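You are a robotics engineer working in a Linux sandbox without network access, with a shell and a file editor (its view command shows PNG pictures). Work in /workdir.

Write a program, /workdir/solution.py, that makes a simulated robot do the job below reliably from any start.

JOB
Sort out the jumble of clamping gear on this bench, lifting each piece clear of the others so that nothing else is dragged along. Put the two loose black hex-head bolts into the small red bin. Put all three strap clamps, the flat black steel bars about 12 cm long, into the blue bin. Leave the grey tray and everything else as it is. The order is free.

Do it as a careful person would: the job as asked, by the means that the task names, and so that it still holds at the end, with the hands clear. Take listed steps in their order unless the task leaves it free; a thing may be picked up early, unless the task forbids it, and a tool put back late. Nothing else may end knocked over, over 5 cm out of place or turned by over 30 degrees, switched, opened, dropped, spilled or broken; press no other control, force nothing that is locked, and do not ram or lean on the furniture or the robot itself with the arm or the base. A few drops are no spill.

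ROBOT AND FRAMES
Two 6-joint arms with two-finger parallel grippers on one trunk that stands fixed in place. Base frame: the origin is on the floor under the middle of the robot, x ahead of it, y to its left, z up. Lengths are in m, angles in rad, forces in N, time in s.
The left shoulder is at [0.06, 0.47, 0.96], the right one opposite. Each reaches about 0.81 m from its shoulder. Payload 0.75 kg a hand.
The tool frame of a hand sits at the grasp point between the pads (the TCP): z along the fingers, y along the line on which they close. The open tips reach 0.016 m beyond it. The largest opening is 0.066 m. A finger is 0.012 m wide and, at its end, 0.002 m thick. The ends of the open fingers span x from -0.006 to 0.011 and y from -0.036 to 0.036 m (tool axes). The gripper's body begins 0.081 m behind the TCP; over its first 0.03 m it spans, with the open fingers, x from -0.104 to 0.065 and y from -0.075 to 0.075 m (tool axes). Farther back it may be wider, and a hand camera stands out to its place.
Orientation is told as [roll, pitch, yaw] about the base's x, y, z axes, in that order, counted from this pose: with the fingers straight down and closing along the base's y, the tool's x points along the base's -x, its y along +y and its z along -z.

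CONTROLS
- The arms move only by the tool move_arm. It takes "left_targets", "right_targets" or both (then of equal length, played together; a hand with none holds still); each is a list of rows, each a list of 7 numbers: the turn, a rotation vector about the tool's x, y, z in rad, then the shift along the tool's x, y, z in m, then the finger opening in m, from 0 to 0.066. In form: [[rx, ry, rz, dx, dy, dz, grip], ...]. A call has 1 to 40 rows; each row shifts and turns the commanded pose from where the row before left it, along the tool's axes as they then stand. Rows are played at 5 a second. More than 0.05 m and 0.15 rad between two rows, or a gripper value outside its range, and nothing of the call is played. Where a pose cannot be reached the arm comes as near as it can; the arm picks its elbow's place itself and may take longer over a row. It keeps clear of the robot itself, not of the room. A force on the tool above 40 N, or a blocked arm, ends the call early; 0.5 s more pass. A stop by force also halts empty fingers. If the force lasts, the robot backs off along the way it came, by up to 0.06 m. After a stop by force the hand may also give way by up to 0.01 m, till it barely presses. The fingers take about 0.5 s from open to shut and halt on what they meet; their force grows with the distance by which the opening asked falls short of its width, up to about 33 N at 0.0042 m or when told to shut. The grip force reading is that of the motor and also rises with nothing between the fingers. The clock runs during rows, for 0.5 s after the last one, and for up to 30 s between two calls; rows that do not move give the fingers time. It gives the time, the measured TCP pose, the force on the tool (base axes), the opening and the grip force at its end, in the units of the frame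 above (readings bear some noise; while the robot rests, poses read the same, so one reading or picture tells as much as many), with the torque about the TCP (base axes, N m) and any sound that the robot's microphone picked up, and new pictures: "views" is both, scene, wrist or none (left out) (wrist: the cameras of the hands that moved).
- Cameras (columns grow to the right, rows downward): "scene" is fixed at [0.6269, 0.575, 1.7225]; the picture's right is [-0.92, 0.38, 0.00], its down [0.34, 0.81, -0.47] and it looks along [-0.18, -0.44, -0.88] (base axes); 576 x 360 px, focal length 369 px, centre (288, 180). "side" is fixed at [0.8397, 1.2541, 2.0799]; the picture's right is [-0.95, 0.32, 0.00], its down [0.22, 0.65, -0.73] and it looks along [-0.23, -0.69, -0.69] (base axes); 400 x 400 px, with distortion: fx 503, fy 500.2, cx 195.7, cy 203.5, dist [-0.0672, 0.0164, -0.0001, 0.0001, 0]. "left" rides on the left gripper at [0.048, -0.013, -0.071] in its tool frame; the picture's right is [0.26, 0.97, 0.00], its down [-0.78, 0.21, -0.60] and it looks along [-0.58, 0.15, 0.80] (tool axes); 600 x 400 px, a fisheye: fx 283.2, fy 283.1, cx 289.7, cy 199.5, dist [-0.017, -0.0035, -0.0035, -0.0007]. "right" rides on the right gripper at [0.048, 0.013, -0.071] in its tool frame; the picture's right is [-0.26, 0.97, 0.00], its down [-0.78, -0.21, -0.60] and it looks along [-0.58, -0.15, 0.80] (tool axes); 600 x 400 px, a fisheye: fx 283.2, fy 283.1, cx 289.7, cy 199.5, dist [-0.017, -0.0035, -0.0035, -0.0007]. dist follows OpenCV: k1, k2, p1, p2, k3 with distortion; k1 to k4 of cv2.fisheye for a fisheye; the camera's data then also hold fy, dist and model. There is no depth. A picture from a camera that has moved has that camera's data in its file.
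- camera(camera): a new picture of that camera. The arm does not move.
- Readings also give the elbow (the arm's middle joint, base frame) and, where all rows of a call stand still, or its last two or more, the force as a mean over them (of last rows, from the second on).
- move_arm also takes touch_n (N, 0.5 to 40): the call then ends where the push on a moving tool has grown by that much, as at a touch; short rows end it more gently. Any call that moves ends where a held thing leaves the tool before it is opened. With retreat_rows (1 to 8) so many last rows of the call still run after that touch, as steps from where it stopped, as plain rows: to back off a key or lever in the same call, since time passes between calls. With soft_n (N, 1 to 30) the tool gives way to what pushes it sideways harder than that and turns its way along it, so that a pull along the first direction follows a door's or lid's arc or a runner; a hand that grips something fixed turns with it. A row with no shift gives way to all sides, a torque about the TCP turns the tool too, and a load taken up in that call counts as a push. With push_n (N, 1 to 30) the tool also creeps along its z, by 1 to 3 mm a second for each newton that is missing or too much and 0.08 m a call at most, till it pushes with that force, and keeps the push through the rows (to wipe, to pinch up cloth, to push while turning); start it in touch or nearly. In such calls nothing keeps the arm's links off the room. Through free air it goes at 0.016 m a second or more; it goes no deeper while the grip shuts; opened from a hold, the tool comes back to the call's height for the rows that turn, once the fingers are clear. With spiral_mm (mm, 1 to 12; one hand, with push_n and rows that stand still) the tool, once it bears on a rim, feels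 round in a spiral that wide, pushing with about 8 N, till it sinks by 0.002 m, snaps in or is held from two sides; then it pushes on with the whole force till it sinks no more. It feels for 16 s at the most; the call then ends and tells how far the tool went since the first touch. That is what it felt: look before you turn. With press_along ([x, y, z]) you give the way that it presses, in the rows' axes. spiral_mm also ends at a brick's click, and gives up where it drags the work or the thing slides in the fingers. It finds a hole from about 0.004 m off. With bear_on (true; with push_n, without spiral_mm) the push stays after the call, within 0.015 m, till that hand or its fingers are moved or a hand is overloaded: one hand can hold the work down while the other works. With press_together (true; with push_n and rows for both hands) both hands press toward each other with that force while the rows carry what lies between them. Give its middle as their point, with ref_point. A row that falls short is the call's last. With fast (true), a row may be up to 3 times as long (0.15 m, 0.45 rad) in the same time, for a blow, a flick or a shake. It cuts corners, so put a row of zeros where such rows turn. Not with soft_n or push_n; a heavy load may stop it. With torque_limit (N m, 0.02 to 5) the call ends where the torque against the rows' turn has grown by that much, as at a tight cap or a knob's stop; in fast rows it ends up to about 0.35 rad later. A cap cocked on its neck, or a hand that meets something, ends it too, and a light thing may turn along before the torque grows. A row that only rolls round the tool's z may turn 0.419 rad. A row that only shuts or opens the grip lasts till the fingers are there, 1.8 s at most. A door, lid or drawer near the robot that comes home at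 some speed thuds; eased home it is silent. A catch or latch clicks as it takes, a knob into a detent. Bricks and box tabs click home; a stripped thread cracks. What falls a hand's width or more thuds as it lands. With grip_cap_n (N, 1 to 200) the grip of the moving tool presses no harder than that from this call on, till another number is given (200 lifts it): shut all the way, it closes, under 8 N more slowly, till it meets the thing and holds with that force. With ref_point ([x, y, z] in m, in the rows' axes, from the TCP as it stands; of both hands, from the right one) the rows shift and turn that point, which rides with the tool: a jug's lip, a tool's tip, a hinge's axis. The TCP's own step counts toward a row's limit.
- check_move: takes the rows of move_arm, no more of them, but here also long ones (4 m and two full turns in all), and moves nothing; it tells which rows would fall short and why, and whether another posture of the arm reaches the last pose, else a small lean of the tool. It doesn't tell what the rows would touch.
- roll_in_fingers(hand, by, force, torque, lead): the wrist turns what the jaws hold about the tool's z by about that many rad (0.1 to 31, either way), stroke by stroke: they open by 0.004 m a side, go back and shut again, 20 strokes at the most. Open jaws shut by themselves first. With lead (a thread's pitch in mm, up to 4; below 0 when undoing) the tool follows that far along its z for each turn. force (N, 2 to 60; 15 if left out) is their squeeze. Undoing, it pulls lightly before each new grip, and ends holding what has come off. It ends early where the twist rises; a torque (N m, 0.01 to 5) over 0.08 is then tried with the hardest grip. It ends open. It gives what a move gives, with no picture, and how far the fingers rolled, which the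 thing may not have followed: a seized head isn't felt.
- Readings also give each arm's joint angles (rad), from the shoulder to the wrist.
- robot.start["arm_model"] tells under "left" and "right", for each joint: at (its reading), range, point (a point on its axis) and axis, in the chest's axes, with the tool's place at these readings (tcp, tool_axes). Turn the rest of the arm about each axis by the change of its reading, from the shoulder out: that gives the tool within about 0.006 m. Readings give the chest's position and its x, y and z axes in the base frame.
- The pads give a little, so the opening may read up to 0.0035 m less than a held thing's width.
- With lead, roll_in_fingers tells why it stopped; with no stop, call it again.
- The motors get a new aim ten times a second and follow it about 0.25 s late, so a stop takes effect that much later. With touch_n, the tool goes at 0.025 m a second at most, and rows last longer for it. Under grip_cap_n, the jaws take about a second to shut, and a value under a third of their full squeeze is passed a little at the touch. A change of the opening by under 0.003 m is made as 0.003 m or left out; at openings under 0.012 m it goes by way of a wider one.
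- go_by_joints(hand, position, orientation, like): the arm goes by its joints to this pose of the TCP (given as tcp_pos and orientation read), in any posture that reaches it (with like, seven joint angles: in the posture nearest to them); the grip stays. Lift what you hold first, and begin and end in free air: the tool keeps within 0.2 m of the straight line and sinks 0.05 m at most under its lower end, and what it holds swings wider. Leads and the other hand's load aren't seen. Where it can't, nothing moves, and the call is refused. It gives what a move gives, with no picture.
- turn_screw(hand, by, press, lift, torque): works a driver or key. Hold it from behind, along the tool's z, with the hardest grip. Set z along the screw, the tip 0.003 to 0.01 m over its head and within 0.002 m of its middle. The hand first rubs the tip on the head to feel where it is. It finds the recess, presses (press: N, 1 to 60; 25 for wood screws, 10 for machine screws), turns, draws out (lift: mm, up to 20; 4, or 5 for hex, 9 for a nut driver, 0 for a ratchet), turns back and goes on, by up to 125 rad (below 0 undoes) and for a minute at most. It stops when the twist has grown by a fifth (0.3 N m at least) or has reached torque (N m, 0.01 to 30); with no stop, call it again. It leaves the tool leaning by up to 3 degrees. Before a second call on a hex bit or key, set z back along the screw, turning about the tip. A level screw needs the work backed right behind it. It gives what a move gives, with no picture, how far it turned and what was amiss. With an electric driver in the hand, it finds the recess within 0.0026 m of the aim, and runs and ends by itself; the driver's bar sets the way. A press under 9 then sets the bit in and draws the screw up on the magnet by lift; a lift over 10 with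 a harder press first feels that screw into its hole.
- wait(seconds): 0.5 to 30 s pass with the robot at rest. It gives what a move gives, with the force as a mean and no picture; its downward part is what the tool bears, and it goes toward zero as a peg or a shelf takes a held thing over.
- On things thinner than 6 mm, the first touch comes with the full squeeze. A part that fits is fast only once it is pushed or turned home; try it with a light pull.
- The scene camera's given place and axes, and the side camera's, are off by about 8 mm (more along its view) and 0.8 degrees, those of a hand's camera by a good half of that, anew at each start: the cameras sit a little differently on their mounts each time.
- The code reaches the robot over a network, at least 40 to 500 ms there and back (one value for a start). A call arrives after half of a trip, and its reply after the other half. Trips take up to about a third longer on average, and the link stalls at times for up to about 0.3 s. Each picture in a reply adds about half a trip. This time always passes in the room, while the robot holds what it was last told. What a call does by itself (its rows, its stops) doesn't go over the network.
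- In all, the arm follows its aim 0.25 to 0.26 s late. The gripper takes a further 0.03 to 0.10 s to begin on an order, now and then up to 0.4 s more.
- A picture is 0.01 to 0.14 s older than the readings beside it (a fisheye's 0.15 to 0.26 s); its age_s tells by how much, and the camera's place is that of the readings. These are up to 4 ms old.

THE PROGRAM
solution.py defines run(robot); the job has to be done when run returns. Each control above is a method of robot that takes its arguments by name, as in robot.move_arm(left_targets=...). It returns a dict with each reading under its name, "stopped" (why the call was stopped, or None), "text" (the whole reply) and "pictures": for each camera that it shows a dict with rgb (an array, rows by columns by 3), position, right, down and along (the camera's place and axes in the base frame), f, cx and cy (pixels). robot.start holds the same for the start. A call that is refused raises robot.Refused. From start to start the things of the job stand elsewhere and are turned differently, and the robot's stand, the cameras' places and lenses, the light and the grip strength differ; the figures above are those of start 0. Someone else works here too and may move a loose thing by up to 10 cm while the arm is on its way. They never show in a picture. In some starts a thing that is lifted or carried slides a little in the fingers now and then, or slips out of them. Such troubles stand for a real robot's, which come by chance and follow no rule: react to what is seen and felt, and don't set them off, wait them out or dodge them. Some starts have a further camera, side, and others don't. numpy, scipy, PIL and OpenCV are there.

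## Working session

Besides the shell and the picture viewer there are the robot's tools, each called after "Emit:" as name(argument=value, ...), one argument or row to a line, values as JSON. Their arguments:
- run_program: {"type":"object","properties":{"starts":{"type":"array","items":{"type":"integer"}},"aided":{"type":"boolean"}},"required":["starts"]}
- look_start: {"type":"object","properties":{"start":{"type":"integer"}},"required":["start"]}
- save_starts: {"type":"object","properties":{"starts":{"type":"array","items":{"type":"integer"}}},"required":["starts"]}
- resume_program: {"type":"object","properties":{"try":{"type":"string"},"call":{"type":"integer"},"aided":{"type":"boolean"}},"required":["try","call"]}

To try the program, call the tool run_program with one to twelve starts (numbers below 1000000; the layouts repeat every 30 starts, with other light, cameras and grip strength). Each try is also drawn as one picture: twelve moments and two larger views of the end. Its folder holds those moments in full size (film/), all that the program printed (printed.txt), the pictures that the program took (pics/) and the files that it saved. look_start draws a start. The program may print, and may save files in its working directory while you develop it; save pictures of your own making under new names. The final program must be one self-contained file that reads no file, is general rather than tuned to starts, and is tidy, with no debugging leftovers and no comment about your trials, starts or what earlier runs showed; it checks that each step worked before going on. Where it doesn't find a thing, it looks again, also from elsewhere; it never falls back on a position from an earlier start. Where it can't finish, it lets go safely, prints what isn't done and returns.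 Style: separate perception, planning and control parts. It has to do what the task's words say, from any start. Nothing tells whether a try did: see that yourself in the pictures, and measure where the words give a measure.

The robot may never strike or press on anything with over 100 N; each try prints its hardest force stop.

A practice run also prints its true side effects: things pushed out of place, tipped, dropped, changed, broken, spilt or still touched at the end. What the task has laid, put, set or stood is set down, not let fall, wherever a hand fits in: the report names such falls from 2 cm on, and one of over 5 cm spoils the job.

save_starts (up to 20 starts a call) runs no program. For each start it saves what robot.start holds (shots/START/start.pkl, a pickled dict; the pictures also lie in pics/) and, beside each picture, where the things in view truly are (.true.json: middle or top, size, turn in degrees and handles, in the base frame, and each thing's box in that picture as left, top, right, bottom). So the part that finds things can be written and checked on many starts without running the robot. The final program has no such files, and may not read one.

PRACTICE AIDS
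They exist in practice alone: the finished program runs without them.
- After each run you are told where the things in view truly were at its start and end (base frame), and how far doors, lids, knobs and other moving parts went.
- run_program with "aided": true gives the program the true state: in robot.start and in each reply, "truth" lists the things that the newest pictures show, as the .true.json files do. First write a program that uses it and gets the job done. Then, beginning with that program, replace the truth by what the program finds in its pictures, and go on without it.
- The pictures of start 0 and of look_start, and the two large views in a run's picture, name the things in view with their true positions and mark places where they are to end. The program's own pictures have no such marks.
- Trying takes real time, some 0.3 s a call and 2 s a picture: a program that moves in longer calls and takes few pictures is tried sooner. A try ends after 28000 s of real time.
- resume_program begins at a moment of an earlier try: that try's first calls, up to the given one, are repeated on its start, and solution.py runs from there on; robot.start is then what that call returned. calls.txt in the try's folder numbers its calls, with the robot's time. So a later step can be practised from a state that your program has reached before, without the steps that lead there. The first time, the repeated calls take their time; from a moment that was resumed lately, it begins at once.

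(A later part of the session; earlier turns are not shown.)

Emit:
run_program(
  starts=[338,312,313,314,315,395],
)

```text
start 338: the program ran to its end; ended at 360 s after 150 calls; force stops 1, the hardest at 40 N; side effects: strap was dropped, not set down; strap clamp was let fall 12 cm into its place; picture: runs/075_start338/film.png
truly, at the start (base frame, m): long hex bolt middle [0.475, -0.135, 0.791], turned -120.0 degrees; reject bin middle [0.46, -0.416, 0.806], turned 176.0 degrees; long hex bolt middle [0.538, -0.13, 0.791], turned -70.0 degrees; strap clamp middle [0.524, 0.047, 0.799], turned 180.0 degrees; parts bin middle [0.707, 0.224, 0.812], turned 80.0 degrees; strap clamp middle [0.475, -0.026, 0.799], turned -90.0 degrees; strap clamp middle [0.538, -0.026, 0.799], turned -90.0 degrees; empty tap holder middle [0.09, 0.099, 1.273], turned -180.0 degrees; first bench front tapping arm chuck middle [0.09, 0.099, 1.31], turned to -0.0 degrees (shut 0.0, open 360.0); report tray middle [0.505, -0.06, 0.793], turned -90.0 degrees; first bench front tapping arm lower bar middle [0.393, -0.05, 1.335], turned to -0.0 degrees (shut 9.0, open -56.0); first bench front tapping arm gas spring rod middle [0.554, -0.066, 1.283], turned to -0.0 degrees (shut -80.0, open 80.0); first bench front tapping arm elbow middle [0.609, -0.155, 1.24], turned to -0.0 degrees (shut -64.0, open 236.0); first bench front tapping arm gas spring middle [0.463, -0.021, 1.385], slid to -0.0 (shut -0.12, open 0.12); first bench front tapping arm upper bar middle [0.397, -0.051, 1.431], turned to -0.0 degrees (shut -61.0, open 14.0); empty tap holder middle [0.495, 0.34, 0.813], turned 180.0 degrees
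truly, at the end (base frame, m): long hex bolt middle [0.452, -0.433, 0.792], turned -173.0 degrees; reject bin middle [0.46, -0.416, 0.806], turned 176.0 degrees; long hex bolt middle [0.462, -0.397, 0.792], turned -12.0 degrees; strap clamp middle [0.691, 0.264, 0.799], turned 179.0 degrees; parts bin middle [0.706, 0.223, 0.812], turned 81.0 degrees; strap clamp middle [0.656, -0.052, 0.787], turned -96.0 degrees; strap clamp middle [0.686, 0.193, 0.799], turned -10.0 degrees; empty tap holder middle [0.495, 0.34, 0.813], turned 180.0 degrees; setting block middle [0.725, -0.39, 0.802], turned -132.0 degrees; shop rag middle [0.717, -0.259, 0.789], its own corners [[0.756, -0.19, 0.787], [0.67, -0.242, 0.777], [0.745, -0.33, 0.777], [0.661, -0.247, 0.777]], 40% lying open; first bench rear tapping arm housing middle [0.72, -0.62, 1.095], turned to 0.0 degrees (shut -110.0, open 110.0); first bench right drawer middle [0.55, -0.266, 0.602], slid to 0.0 (shut 0.0, open 0.38); report tray middle [0.506, -0.061, 0.793], turned -90.0 degrees; first bench front tapping arm elbow middle [0.609, -0.155, 1.24], turned to -0.0 degrees (shut -64.0, open 236.0); adjustable wrench middle [0.837, -0.227, 0.784], turned -140.0 degrees; first bench rear tapping arm power switch middle [0.818, -0.499, 1.19], turned to 0.0 degrees (shut 0.0, open 90.0)
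truly, parts that move: first bench front tapping arm chuck turns from 0 (shut) to 360 (open) degrees: -0 at the start, -0 to -0 on the way, -0 at the end; first bench front tapping arm lower bar turns from 9 (shut) to -56 (open) degrees: -0 at the start, -0 to -0 on the way, -0 at the end; first bench front tapping arm gas spring rod turns from -80 (shut) to 80 (open) degrees: -0 at the start, -0 to -0 on the way, -0 at the end; first bench front tapping arm elbow turns from -64 (shut) to 236 (open) degrees: -0 at the start, -0 to -0 on the way, -0 at the end; first bench front tapping arm gas spring slides from -120 (shut) to 120 (open) mm: -0 at the start, -0 to -0 on the way, -0 at the end; first bench front tapping arm upper bar turns from -61 (shut) to 14 (open) degrees: -0 at the start, -0 to -0 on the way, -0 at the end; first bench rear tapping arm housing turns from -110 (shut) to 110 (open) degrees: 0 at the start, 0 to 0 on the way, 0 at the end; first bench right drawer slides from 0 (shut) to 380 (open) mm: 0 at the start, 0 to 0 on the way, 0 at the end
Setback: the strap clamp slipped out
Setback: the strap clamp slipped out
Not done: a strap clamp is not seen in the blue bin.

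start 312: the program ran to its end; ended at 293 s after 130 calls; force stops 0; side effects: none; picture: runs/075_start312/film.png
truly, at the start (base frame, m): long hex bolt middle [0.375, -0.085, 0.791], turned -120.0 degrees; reject bin middle [0.369, -0.279, 0.806], turned 152.0 degrees; long hex bolt middle [0.438, -0.08, 0.791], turned -70.0 degrees; strap clamp middle [0.424, 0.097, 0.799], turned 180.0 degrees; parts bin middle [0.566, 0.303, 0.812], turned -157.0 degrees; strap clamp middle [0.375, 0.024, 0.799], turned -90.0 degrees; strap clamp middle [0.438, 0.024, 0.799], turned -90.0 degrees; first bench front tapping arm lower bar middle [0.293, 0.0, 1.335], turned to -0.0 degrees (shut 9.0, open -56.0); first bench front tapping arm elbow middle [0.509, -0.105, 1.24], turned to -0.0 degrees (shut -64.0, open 236.0); report tray middle [0.405, -0.01, 0.793], turned -90.0 degrees; first bench front tapping arm gas spring rod middle [0.454, -0.016, 1.283], turned to -0.0 degrees (shut -80.0, open 80.0); first bench front tapping arm gas spring middle [0.363, 0.029, 1.385], slid to -0.0 (shut -0.12, open 0.12); empty tap holder middle [-0.01, 0.149, 1.273], turned -180.0 degrees; first bench front tapping arm chuck middle [-0.01, 0.149, 1.31], turned to -0.0 degrees (shut 0.0, open 360.0); first bench front tapping arm upper bar middle [0.297, -0.001, 1.431], turned to -0.0 degrees (shut -61.0, open 14.0); shop rag middle [0.617, -0.209, 0.789], its own corners [[0.656, -0.14, 0.787], [0.57, -0.192, 0.777], [0.645, -0.28, 0.777], [0.561, -0.197, 0.777]], 40% lying open
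truly, at the end (base frame, m): long hex bolt middle [0.359, -0.292, 0.792], turned 172.0 degrees; reject bin middle [0.369, -0.279, 0.806], turned 152.0 degrees; long hex bolt middle [0.377, -0.262, 0.792], turned -26.0 degrees; strap clamp middle [0.536, 0.362, 0.799], turned -138.0 degrees; parts bin middle [0.566, 0.303, 0.812], turned -157.0 degrees; strap clamp middle [0.578, 0.283, 0.799], turned -145.0 degrees; strap clamp middle [0.557, 0.322, 0.799], turned -146.0 degrees; empty tap holder middle [0.395, 0.39, 0.813], turned 180.0 degrees; setting block middle [0.625, -0.34, 0.802], turned -132.0 degrees; first bench rear tapping arm housing middle [0.62, -0.57, 1.095], turned to 0.0 degrees (shut -110.0, open 110.0); shop rag middle [0.617, -0.209, 0.789], its own corners [[0.656, -0.14, 0.787], [0.57, -0.192, 0.777], [0.645, -0.28, 0.777], [0.561, -0.197, 0.777]], 40% lying open; first bench front tapping arm housing middle [0.657, 0.145, 1.095], turned to 0.0 degrees (shut -110.0, open 110.0); first bench rear tapping arm power switch middle [0.718, -0.449, 1.19], turned to 0.0 degrees (shut 0.0, open 90.0); adjustable wrench middle [0.737, -0.177, 0.784], turned -140.0 degrees; first bench front tapping arm power switch middle [0.733, 0.28, 1.19], turned to 0.0 degrees (shut 0.0, open 90.0); report tray middle [0.406, -0.011, 0.793], turned -90.0 degrees
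truly, parts that move: first bench front tapping arm lower bar turns from 9 (shut) to -56 (open) degrees: -0 at the start, -0 to -0 on the way, -0 at the end; first bench front tapping arm elbow turns from -64 (shut) to 236 (open) degrees: -0 at the start, -0 to -0 on the way, -0 at the end; first bench front tapping arm gas spring rod turns from -80 (shut) to 80 (open) degrees: -0 at the start, -0 to -0 on the way, -0 at the end; first bench front tapping arm gas spring slides from -120 (shut) to 120 (open) mm: -0 at the start, -0 to -0 on the way, -0 at the end; first bench front tapping arm chuck turns from 0 (shut) to 360 (open) degrees: -0 at the start, -0 to -0 on the way, -0 at the end; first bench front tapping arm upper bar turns from -61 (shut) to 14 (open) degrees: -0 at the start, -0 to -0 on the way, -0 at the end; first bench rear tapping arm housing turns from -110 (shut) to 110 (open) degrees: 0 at the start, 0 to 0 on the way, 0 at the end; first bench front tapping arm housing turns from -110 (shut) to 110 (open) degrees: 0 at the start, 0 to 0 on the way, 0 at the end

start 313: the program ran to its end; ended at 332 s after 132 calls; force stops 0; side effects: none; picture: runs/075_start313/film.png
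truly, at the start (base frame, m): long hex bolt middle [0.375, -0.085, 0.791], turned -120.0 degrees; reject bin middle [0.441, -0.372, 0.806], turned -88.0 degrees; long hex bolt middle [0.438, -0.08, 0.791], turned -70.0 degrees; strap clamp middle [0.424, 0.097, 0.799], turned 180.0 degrees; parts bin middle [0.602, 0.278, 0.812], turned -53.0 degrees; strap clamp middle [0.375, 0.024, 0.799], turned -90.0 degrees; strap clamp middle [0.438, 0.024, 0.799], turned -90.0 degrees; first bench front tapping arm lower bar middle [0.293, 0.0, 1.335], turned to -0.0 degrees (shut 9.0, open -56.0); first bench front tapping arm gas spring rod middle [0.454, -0.016, 1.283], turned to -0.0 degrees (shut -80.0, open 80.0); first bench front tapping arm elbow middle [0.509, -0.105, 1.24], turned to -0.0 degrees (shut -64.0, open 236.0); report tray middle [0.405, -0.01, 0.793], turned -90.0 degrees; first bench front tapping arm housing middle [0.657, 0.145, 1.095], turned to 0.0 degrees (shut -110.0, open 110.0); first bench front tapping arm gas spring middle [0.363, 0.029, 1.385], slid to -0.0 (shut -0.12, open 0.12); empty tap holder middle [0.395, 0.39, 0.813], turned 180.0 degrees; first bench front tapping arm upper bar middle [0.297, -0.001, 1.431], turned to -0.0 degrees (shut -61.0, open 14.0); shop rag middle [0.617, -0.001, 0.787], its own corners [[0.665, 0.032, 0.777], [0.585, -0.011, 0.777], [0.52, -0.04, 0.777], [0.692, -0.05, 0.777]], 49% lying open
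truly, at the end (base frame, m): long hex bolt middle [0.416, -0.375, 0.792], turned -96.0 degrees; reject bin middle [0.441, -0.372, 0.806], turned -88.0 degrees; long hex bolt middle [0.459, -0.369, 0.792], turned -106.0 degrees; strap clamp middle [0.594, 0.262, 0.799], turned -61.0 degrees; parts bin middle [0.602, 0.278, 0.812], turned -53.0 degrees; strap clamp middle [0.555, 0.238, 0.799], turned -52.0 degrees; strap clamp middle [0.622, 0.29, 0.799], turned -71.0 degrees; empty tap holder middle [0.395, 0.39, 0.813], turned 180.0 degrees; setting block middle [0.625, -0.34, 0.802], turned -132.0 degrees; first bench rear tapping arm housing middle [0.62, -0.57, 1.095], turned to 0.0 degrees (shut -110.0, open 110.0); shop rag middle [0.617, -0.209, 0.789], its own corners [[0.656, -0.14, 0.787], [0.57, -0.193, 0.777], [0.645, -0.281, 0.777], [0.561, -0.198, 0.777]], 40% lying open; first bench rear tapping arm power switch middle [0.717, -0.45, 1.19], turned to 0.0 degrees (shut 0.0, open 90.0); first bench front tapping arm housing middle [0.657, 0.145, 1.095], turned to 0.0 degrees (shut -110.0, open 110.0); first bench right drawer middle [0.45, -0.216, 0.602], slid to 0.0 (shut 0.0, open 0.38); first bench front tapping arm power switch middle [0.733, 0.28, 1.19], turned to 0.0 degrees (shut 0.0, open 90.0); first bench left drawer middle [0.45, 0.216, 0.602], slid to 0.0 (shut 0.0, open 0.38)
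truly, parts that move: first bench front tapping arm lower bar turns from 9 (shut) to -56 (open) degrees: -0 at the start, -0 to -0 on the way, -0 at the end; first bench front tapping arm gas spring rod turns from -80 (shut) to 80 (open) degrees: -0 at the start, -0 to -0 on the way, -0 at the end; first bench front tapping arm elbow turns from -64 (shut) to 236 (open) degrees: -0 at the start, -0 to -0 on the way, -0 at the end; first bench front tapping arm housing turns from -110 (shut) to 110 (open) degrees: 0 at the start, 0 to 0 on the way, 0 at the end; first bench front tapping arm gas spring slides from -120 (shut) to 120 (open) mm: -0 at the start, -0 to -0 on the way, -0 at the end; first bench front tapping arm upper bar turns from -61 (shut) to 14 (open) degrees: -0 at the start, -0 to -0 on the way, -0 at the end; first bench rear tapping arm housing turns from -110 (shut) to 110 (open) degrees: 0 at the start, 0 to 0 on the way, 0 at the end; first bench rear tapping arm power switch turns from 0 (shut) to 90 (open) degrees: 0 at the start, 0 to 0 on the way, 0 at the end

start 314: the program ran to its end; ended at 328 s after 130 calls; force stops 0; side effects: none; picture: runs/075_start314/film.png
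truly, at the start (base frame, m): long hex bolt middle [0.375, -0.035, 0.791], turned -120.0 degrees; reject bin middle [0.356, -0.281, 0.806], turned -71.0 degrees; long hex bolt middle [0.438, -0.03, 0.791], turned -70.0 degrees; strap clamp middle [0.424, 0.147, 0.799], turned 180.0 degrees; parts bin middle [0.566, 0.305, 0.812], turned 98.0 degrees; strap clamp middle [0.375, 0.074, 0.799], turned -90.0 degrees; strap clamp middle [0.438, 0.074, 0.799], turned -90.0 degrees; first bench front tapping arm elbow middle [0.509, -0.055, 1.24], turned to -0.0 degrees (shut -64.0, open 236.0); first bench front tapping arm gas spring rod middle [0.454, 0.034, 1.283], turned to -0.0 degrees (shut -80.0, open 80.0); report tray middle [0.405, 0.04, 0.793], turned -90.0 degrees; first bench front tapping arm lower bar middle [0.293, 0.05, 1.335], turned to -0.0 degrees (shut 9.0, open -56.0); first bench front tapping arm housing middle [0.657, 0.195, 1.095], turned to 0.0 degrees (shut -110.0, open 110.0); first bench front tapping arm gas spring middle [0.363, 0.079, 1.385], slid to -0.0 (shut -0.12, open 0.12); empty tap holder middle [0.395, 0.44, 0.813], turned 180.0 degrees; shop rag middle [0.617, -0.159, 0.789], its own corners [[0.656, -0.09, 0.787], [0.57, -0.142, 0.777], [0.645, -0.23, 0.777], [0.561, -0.147, 0.777]], 40% lying open; first bench front tapping arm upper bar middle [0.297, 0.049, 1.431], turned to -0.0 degrees (shut -61.0, open 14.0)
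truly, at the end (base frame, m): long hex bolt middle [0.381, -0.272, 0.791], turned -72.0 degrees; reject bin middle [0.356, -0.281, 0.806], turned -71.0 degrees; long hex bolt middle [0.334, -0.292, 0.791], turned -51.0 degrees; strap clamp middle [0.546, 0.305, 0.799], turned -101.0 degrees; parts bin middle [0.566, 0.305, 0.812], turned 98.0 degrees; strap clamp middle [0.505, 0.296, 0.799], turned -102.0 degrees; strap clamp middle [0.586, 0.307, 0.799], turned -101.0 degrees; empty tap holder middle [0.395, 0.44, 0.813], turned 180.0 degrees; setting block middle [0.625, -0.29, 0.802], turned -132.0 degrees; first bench rear tapping arm housing middle [0.62, -0.52, 1.095], turned to 0.0 degrees (shut -110.0, open 110.0); shop rag middle [0.617, -0.159, 0.789], its own corners [[0.656, -0.09, 0.787], [0.57, -0.142, 0.777], [0.645, -0.23, 0.777], [0.561, -0.147, 0.777]], 40% lying open; first bench front tapping arm housing middle [0.657, 0.195, 1.095], turned to 0.0 degrees (shut -110.0, open 110.0); first bench rear tapping arm power switch middle [0.718, -0.399, 1.19], turned to 0.0 degrees (shut 0.0, open 90.0); first bench front tapping arm power switch middle [0.733, 0.33, 1.19], turned to 0.0 degrees (shut 0.0, open 90.0); adjustable wrench middle [0.737, -0.127, 0.784], turned -140.0 degrees; report tray middle [0.405, 0.04, 0.793], turned -90.0 degrees
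truly, parts that move: first bench front tapping arm elbow turns from -64 (shut) to 236 (open) degrees: -0 at the start, -0 to -0 on the way, -0 at the end; first bench front tapping arm gas spring rod turns from -80 (shut) to 80 (open) degrees: -0 at the start, -0 to -0 on the way, -0 at the end; first bench front tapping arm lower bar turns from 9 (shut) to -56 (open) degrees: -0 at the start, -0 to -0 on the way, -0 at the end; first bench front tapping arm housing turns from -110 (shut) to 110 (open) degrees: 0 at the start, 0 to 0 on the way, 0 at the end; first bench front tapping arm gas spring slides from -120 (shut) to 120 (open) mm: -0 at the start, -0 to -0 on the way, -0 at the end; first bench front tapping arm upper bar turns from -61 (shut) to 14 (open) degrees: -0 at the start, -0 to -0 on the way, -0 at the end; first bench rear tapping arm housing turns from -110 (shut) to 110 (open) degrees: 0 at the start, 0 to 0 on the way, 0 at the end; first bench left drawer slides from 0 (shut) to 380 (open) mm: 0 at the start, 0 to 0 on the way, 0 at the end

start 315: the program ran to its end; ended at 556 s after 171 calls; force stops 0; side effects: none; picture: runs/075_start315/film.png
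truly, at the start (base frame, m): long hex bolt middle [0.375, -0.035, 0.791], turned -120.0 degrees; reject bin middle [0.349, -0.314, 0.806], turned -33.0 degrees; long hex bolt middle [0.438, -0.03, 0.791], turned -70.0 degrees; strap clamp middle [0.424, 0.147, 0.799], turned 180.0 degrees; parts bin middle [0.633, 0.245, 0.812], turned 118.0 degrees; strap clamp middle [0.375, 0.074, 0.799], turned -90.0 degrees; strap clamp middle [0.438, 0.074, 0.799], turned -90.0 degrees; first bench front tapping arm elbow middle [0.509, -0.055, 1.24], turned to -0.0 degrees (shut -64.0, open 236.0); first bench front tapping arm lower bar middle [0.293, 0.05, 1.335], turned to -0.0 degrees (shut 9.0, open -56.0); first bench front tapping arm gas spring rod middle [0.454, 0.034, 1.283], turned to -0.0 degrees (shut -80.0, open 80.0); first bench front tapping arm housing middle [0.657, 0.195, 1.095], turned to 0.0 degrees (shut -110.0, open 110.0); report tray middle [0.405, 0.04, 0.793], turned -90.0 degrees; empty tap holder middle [0.395, 0.44, 0.813], turned 180.0 degrees; first bench front tapping arm gas spring middle [0.363, 0.079, 1.385], slid to -0.0 (shut -0.12, open 0.12); first bench front tapping arm upper bar middle [0.297, 0.049, 1.431], turned to -0.0 degrees (shut -61.0, open 14.0); shop rag middle [0.617, 0.049, 0.787], its own corners [[0.665, 0.082, 0.777], [0.585, 0.039, 0.777], [0.52, 0.01, 0.777], [0.692, 0.0, 0.777]], 49% lying open
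truly, at the end (base frame, m): long hex bolt middle [0.364, -0.292, 0.791], turned -34.0 degrees; reject bin middle [0.35, -0.315, 0.806], turned -32.0 degrees; long hex bolt middle [0.337, -0.336, 0.792], turned -12.0 degrees; strap clamp middle [0.691, 0.27, 0.799], turned 129.0 degrees; parts bin middle [0.634, 0.244, 0.812], turned 118.0 degrees; strap clamp middle [0.619, 0.232, 0.799], turned -62.0 degrees; strap clamp middle [0.582, 0.215, 0.799], turned -71.0 degrees; empty tap holder middle [0.395, 0.44, 0.813], turned 180.0 degrees; setting block middle [0.625, -0.29, 0.802], turned -132.0 degrees; first bench rear tapping arm housing middle [0.62, -0.52, 1.095], turned to 0.0 degrees (shut -110.0, open 110.0); shop rag middle [0.617, -0.159, 0.789], its own corners [[0.656, -0.09, 0.787], [0.57, -0.143, 0.777], [0.645, -0.231, 0.777], [0.561, -0.148, 0.777]], 40% lying open; first bench front tapping arm housing middle [0.657, 0.195, 1.095], turned to -0.0 degrees (shut -110.0, open 110.0); first bench rear tapping arm power switch middle [0.717, -0.4, 1.19], turned to 0.0 degrees (shut 0.0, open 90.0); first bench front tapping arm power switch middle [0.734, 0.33, 1.19], turned to 0.0 degrees (shut 0.0, open 90.0); adjustable wrench middle [0.737, -0.127, 0.784], turned -140.0 degrees; report tray middle [0.405, 0.04, 0.793], turned -90.0 degrees
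truly, parts that move: first bench front tapping arm elbow turns from -64 (shut) to 236 (open) degrees: -0 at the start, -0 to -0 on the way, -0 at the end; first bench front tapping arm lower bar turns from 9 (shut) to -56 (open) degrees: -0 at the start, -0 to -0 on the way, -0 at the end; first bench front tapping arm gas spring rod turns from -80 (shut) to 80 (open) degrees: -0 at the start, -0 to -0 on the way, -0 at the end; first bench front tapping arm housing turns from -110 (shut) to 110 (open) degrees: 0 at the start, 0 to 0 on the way, -0 at the end; first bench front tapping arm gas spring slides from -120 (shut) to 120 (open) mm: -0 at the start, -0 to -0 on the way, -0 at the end; first bench front tapping arm upper bar turns from -61 (shut) to 14 (open) degrees: -0 at the start, -0 to -0 on the way, -0 at the end; first bench rear tapping arm housing turns from -110 (shut) to 110 (open) degrees: 0 at the start, 0 to 0 on the way, 0 at the end; first bench rear tapping arm power switch turns from 0 (shut) to 90 (open) degrees: 0 at the start, 0 to 0 on the way, 0 at the end
Setback: the strap clamp slipped out

start 395: the program ran to its end; ended at 512 s after 146 calls; force stops 0; side effects: strap shown was dropped, not set down; strap clamp was let fall 8 cm into its place; picture: runs/075_start395/film.png
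truly, at the start (base frame, m): long hex bolt middle [0.275, -0.035, 0.791], turned -120.0 degrees; reject bin middle [0.348, -0.196, 0.806], turned 114.0 degrees; long hex bolt middle [0.338, -0.03, 0.791], turned -70.0 degrees; strap clamp middle [0.324, 0.147, 0.799], turned 180.0 degrees; parts bin middle [0.598, 0.275, 0.812], turned -86.0 degrees; strap clamp middle [0.275, 0.074, 0.799], turned -90.0 degrees; strap clamp middle [0.338, 0.074, 0.799], turned -90.0 degrees; first bench rear tapping arm housing middle [0.52, -0.52, 1.095], turned to 0.0 degrees (shut -110.0, open 110.0); first bench front tapping arm gas spring rod middle [0.354, 0.034, 1.283], turned to -0.0 degrees (shut -80.0, open 80.0); first bench front tapping arm housing middle [0.557, 0.195, 1.095], turned to 0.0 degrees (shut -110.0, open 110.0); first bench front tapping arm elbow middle [0.409, -0.055, 1.24], turned to -0.0 degrees (shut -64.0, open 236.0); first bench front tapping arm lower bar middle [0.193, 0.05, 1.335], turned to -0.0 degrees (shut 9.0, open -56.0); first bench rear tapping arm gas spring rod middle [0.279, -0.655, 1.285], turned to -0.0 degrees (shut -80.0, open 80.0); first bench front tapping arm gas spring middle [0.263, 0.079, 1.385], slid to -0.0 (shut -0.12, open 0.12); report tray middle [0.305, 0.04, 0.793], turned -90.0 degrees; first bench rear tapping arm power switch middle [0.618, -0.399, 1.19], turned to 0.0 degrees (shut 0.0, open 90.0)
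truly, at the end (base frame, m): long hex bolt middle [0.327, -0.207, 0.792], turned -65.0 degrees; reject bin middle [0.348, -0.196, 0.806], turned 114.0 degrees; long hex bolt middle [0.366, -0.185, 0.79], turned -89.0 degrees; strap clamp middle [0.529, 0.279, 0.789], turned 97.0 degrees; parts bin middle [0.598, 0.275, 0.812], turned -86.0 degrees; strap clamp middle [0.622, 0.273, 0.799], turned -67.0 degrees; strap clamp middle [0.586, 0.268, 0.799], turned -73.0 degrees; setting block middle [0.525, -0.29, 0.802], turned -132.0 degrees; shop rag middle [0.517, -0.159, 0.789], its own corners [[0.556, -0.09, 0.787], [0.47, -0.142, 0.777], [0.545, -0.23, 0.777], [0.461, -0.147, 0.777]], 40% lying open; empty tap holder middle [0.295, 0.44, 0.813], turned 180.0 degrees; first bench rear tapping arm housing middle [0.52, -0.52, 1.095], turned to 0.0 degrees (shut -110.0, open 110.0); adjustable wrench middle [0.637, -0.127, 0.784], turned -140.0 degrees; first bench rear tapping arm power switch middle [0.618, -0.399, 1.19], turned to 0.0 degrees (shut 0.0, open 90.0); first bench front tapping arm power switch middle [0.633, 0.33, 1.19], turned to 0.0 degrees (shut 0.0, open 90.0); first bench front tapping arm housing middle [0.557, 0.195, 1.095], turned to 0.0 degrees (shut -110.0, open 110.0); first bench front tapping arm elbow middle [0.409, -0.055, 1.24], turned to -0.0 degrees (shut -64.0, open 236.0)
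truly, parts that move: first bench rear tapping arm housing turns from -110 (shut) to 110 (open) degrees: 0 at the start, 0 to 0 on the way, 0 at the end; first bench front tapping arm gas spring rod turns from -80 (shut) to 80 (open) degrees: -0 at the start, -0 to -0 on the way, -0 at the end; first bench front tapping arm housing turns from -110 (shut) to 110 (open) degrees: 0 at the start, 0 to 0 on the way, 0 at the end; first bench front tapping arm elbow turns from -64 (shut) to 236 (open) degrees: -0 at the start, -0 to -0 on the way, -0 at the end; first bench front tapping arm lower bar turns from 9 (shut) to -56 (open) degrees: -0 at the start, -0 to -0 on the way, -0 at the end; first bench rear tapping arm gas spring rod turns from -80 (shut) to 80 (open) degrees: -0 at the start, -0 to -0 on the way, -0 at the end; first bench front tapping arm gas spring slides from -120 (shut) to 120 (open) mm: -0 at the start, -0 to -0 on the way, -0 at the end; first bench rear tapping arm power switch turns from 0 (shut) to 90 (open) degrees: 0 at the start, 0 to 0 on the way, 0 at the end
Setback: the strap clamp is not where it was seen before
Setback: the strap clamp slipped out
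Setback: the bolt slipped out
```

```bash
cd /workdir; for s in 338 395; do ls runs/075_start$s/pics | grep png | sed 's/.png//' | tr '\n' ' '; echo; done; cat > dev/mon.py <<'P'
import sys
from PIL import Image, ImageDraw
run,names=sys.argv[1],sys.argv[2:]
W=Image.new('RGB',(1600,267*((len(names)+3)//4)))
for i,n in enumerate(names):
    f=n if '_' in n else n+'_left'
    im=Image.open(f'/workdir/runs/{run}/pics/{f}.png').convert('RGB').resize((400,267))
    ImageDraw.Draw(im).text((5,5),n,fill=(255,255,0))
    W.paste(im,(400*(i%4),267*(i//4)))
W.save('/tmp/m.png')
P
awk '{printf "%s:%s%s ", $1,$2,($4=="camera"?"c":"")}' runs/075_start338/calls.txt; echo; awk '{printf "%s:%s%s ", $1,$2,($4=="camera"?"c":"")}' runs/075_start395/calls.txt
```

```text
000_left 000_right 000_scene 000_side 004_left 007_left 010_left 012_left 017_left 020_left 022_left 025_left 027_left 043_left 046_left 049_left 051_left 056_left 061_left 063_left 066_left 068_left 077_left 080_left 083_left 085_left 098_left 101_left 105_left 107_left 110_left 122_left 127_right 129_right 134_right 136_right 138_right 151_right 154_right 156_right 160_right 162_right 164_right 175_right 
000_left 000_right 000_scene 000_side 008_right 011_right 016_left 018_left 023_left 026_left 028_left 040_left 043_left 045_left 050_left 052_left 055_left 067_left 071_left 074_left 076_left 090_left 092_left 096_left 100_left 105_left 107_left 110_right 113_right 117_right 119_right 121_right 132_right 134_right 136_right 144_right 146_right 149_right 151_right 155_right 157_right 159_right 170_right 
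1:21.9 2:24.9 3:25.0c 4:29.2 5:29.2c 6:65.5 7:65.5c 8:67.5 9:67.6c 10:70.2 11:71.6 12:74.4 13:74.5c 14:81.5 15:81.6c 16:84.4 17:84.4c 18:88.2 19:88.3c 20:91.8 21:91.9c 22:95.3 23:96.8 24:98.0 25:99.1 26:100.3 27:101.3 28:102.3 29:103.4 30:104.4 31:105.8 32:108.6 33:109.9 34:110.0c 35:116.3 36:116.3c 37:132.9 38:133.0c 39:134.7 40:134.8c 41:137.2 42:138.6 43:141.3 44:141.4c 45:146.1 46:147.5 47:156.3 48:156.4c 49:161.6 50:161.7c 51:173.4 52:173.5c 53:176.0 54:176.1c 55:178.1 56:179.5 57:180.6 58:182.0 59:183.4 60:185.3 61:191.9 62:191.9c 63:194.8 64:194.9c 65:207.7 66:207.8c 67:210.2 68:210.3c 69:212.3 70:213.7 71:214.9 72:216.2 73:217.2 74:218.2 75:219.2 76:220.2 77:221.5 78:223.1 79:228.6 80:228.7c 81:230.8 82:230.8c 83:233.3 84:234.7 85:237.0 86:237.1c 87:241.5 88:241.6c 89:245.4 90:245.5c 91:249.8 92:251.6 93:252.8 94:254.0 95:255.2 96:256.3 97:257.3 98:258.7 99:261.7 100:263.1 101:263.1c 102:273.9 103:282.6 104:283.4 105:283.5c 106:286.1 107:286.1c 108:288.6 109:290.0 110:292.4 111:292.5c 112:299.7 113:299.8c 114:303.2 115:303.3c 116:306.3 117:307.7 118:308.7 119:309.7 120:310.6 121:311.6 122:312.8 123:313.8 124:315.4 125:317.5 126:319.3 127:319.4c 128:327.6 129:327.7c 130:330.2 131:330.3c 132:332.9 133:334.3 134:336.6 135:336.7c 136:341.5 137:341.6c 138:344.1 139:344.2c 140:347.2 141:348.8 142:349.8 143:350.8 144:351.9 145:352.9 146:354.1 147:356.3 148:357.6 149:357.7c 150:360.4 
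1:24.9 2:31.5 3:34.6 4:42.5 5:42.7c 6:48.5 7:48.7c 8:85.0 9:91.8 10:92.0c 11:94.6 12:94.8c 13:97.7 14:99.3 15:102.2 16:102.4c 17:111.1 18:111.3c 19:115.8 20:116.0c 21:120.8 22:123.3 23:124.5 24:125.6 25:127.0 26:128.1 27:129.7 28:132.4 29:133.9 30:134.2c 31:169.6 32:169.8c 33:172.4 34:172.6c 35:175.2 36:176.7 37:179.4 38:179.7c 39:184.8 40:185.0c 41:189.3 42:189.5c 43:194.7 44:197.3 45:198.4 46:199.5 47:200.7 48:202.0 49:203.2 50:204.5 51:208.0 52:209.6 53:209.8c 54:248.2 55:254.5 56:254.7c 57:282.4 58:282.6c 59:285.4 60:285.6c 61:287.8 62:289.3 63:290.6 64:292.2 65:293.3 66:294.4 67:295.6 68:296.7 69:298.2 70:299.8 71:331.7 72:332.0c 73:334.5 74:334.7c 75:337.6 76:339.1 77:341.7 78:341.9c 79:354.0 80:361.7 81:361.9c 82:367.6 83:368.9 84:380.2 85:380.4c 86:385.0 87:385.2c 88:392.0 89:399.6 90:399.9c 91:402.9 92:403.1c 93:405.7 94:407.2 95:409.8 96:410.0c 97:414.2 98:414.5c 99:418.4 100:418.7c 101:422.0 102:423.8 103:424.9 104:426.0 105:427.4 106:428.5 107:430.1 108:432.4 109:433.9 110:434.2c 111:440.5 112:440.8c 113:443.3 114:443.6c 115:446.4 116:448.0 117:450.6 118:452.1 119:453.4 120:461.0 121:461.2c 122:467.2 123:467.5c 124:475.1 125:475.4c 126:478.2 127:478.4c 128:480.9 129:482.5 130:485.0 131:485.3c 132:488.3 133:488.5c 134:492.0 135:492.3c 136:495.6 137:497.4 138:498.5 139:499.6 140:501.2 141:502.3 142:503.9 143:506.2 144:507.7 145:508.0c 146:512.4 
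```

```bash
cd /workdir; python3 dev/mon.py 075_start338 046 049 051 056 061 063 066 068 077 080 083 085; cp /tmp/m.png /tmp/m1.png; python3 dev/mon.py 075_start395 067 071 074 076 090 092 096 100 105 107 110_right 113_right; cp /tmp/m.png /tmp/m2.png
```

```text
(no output)
```

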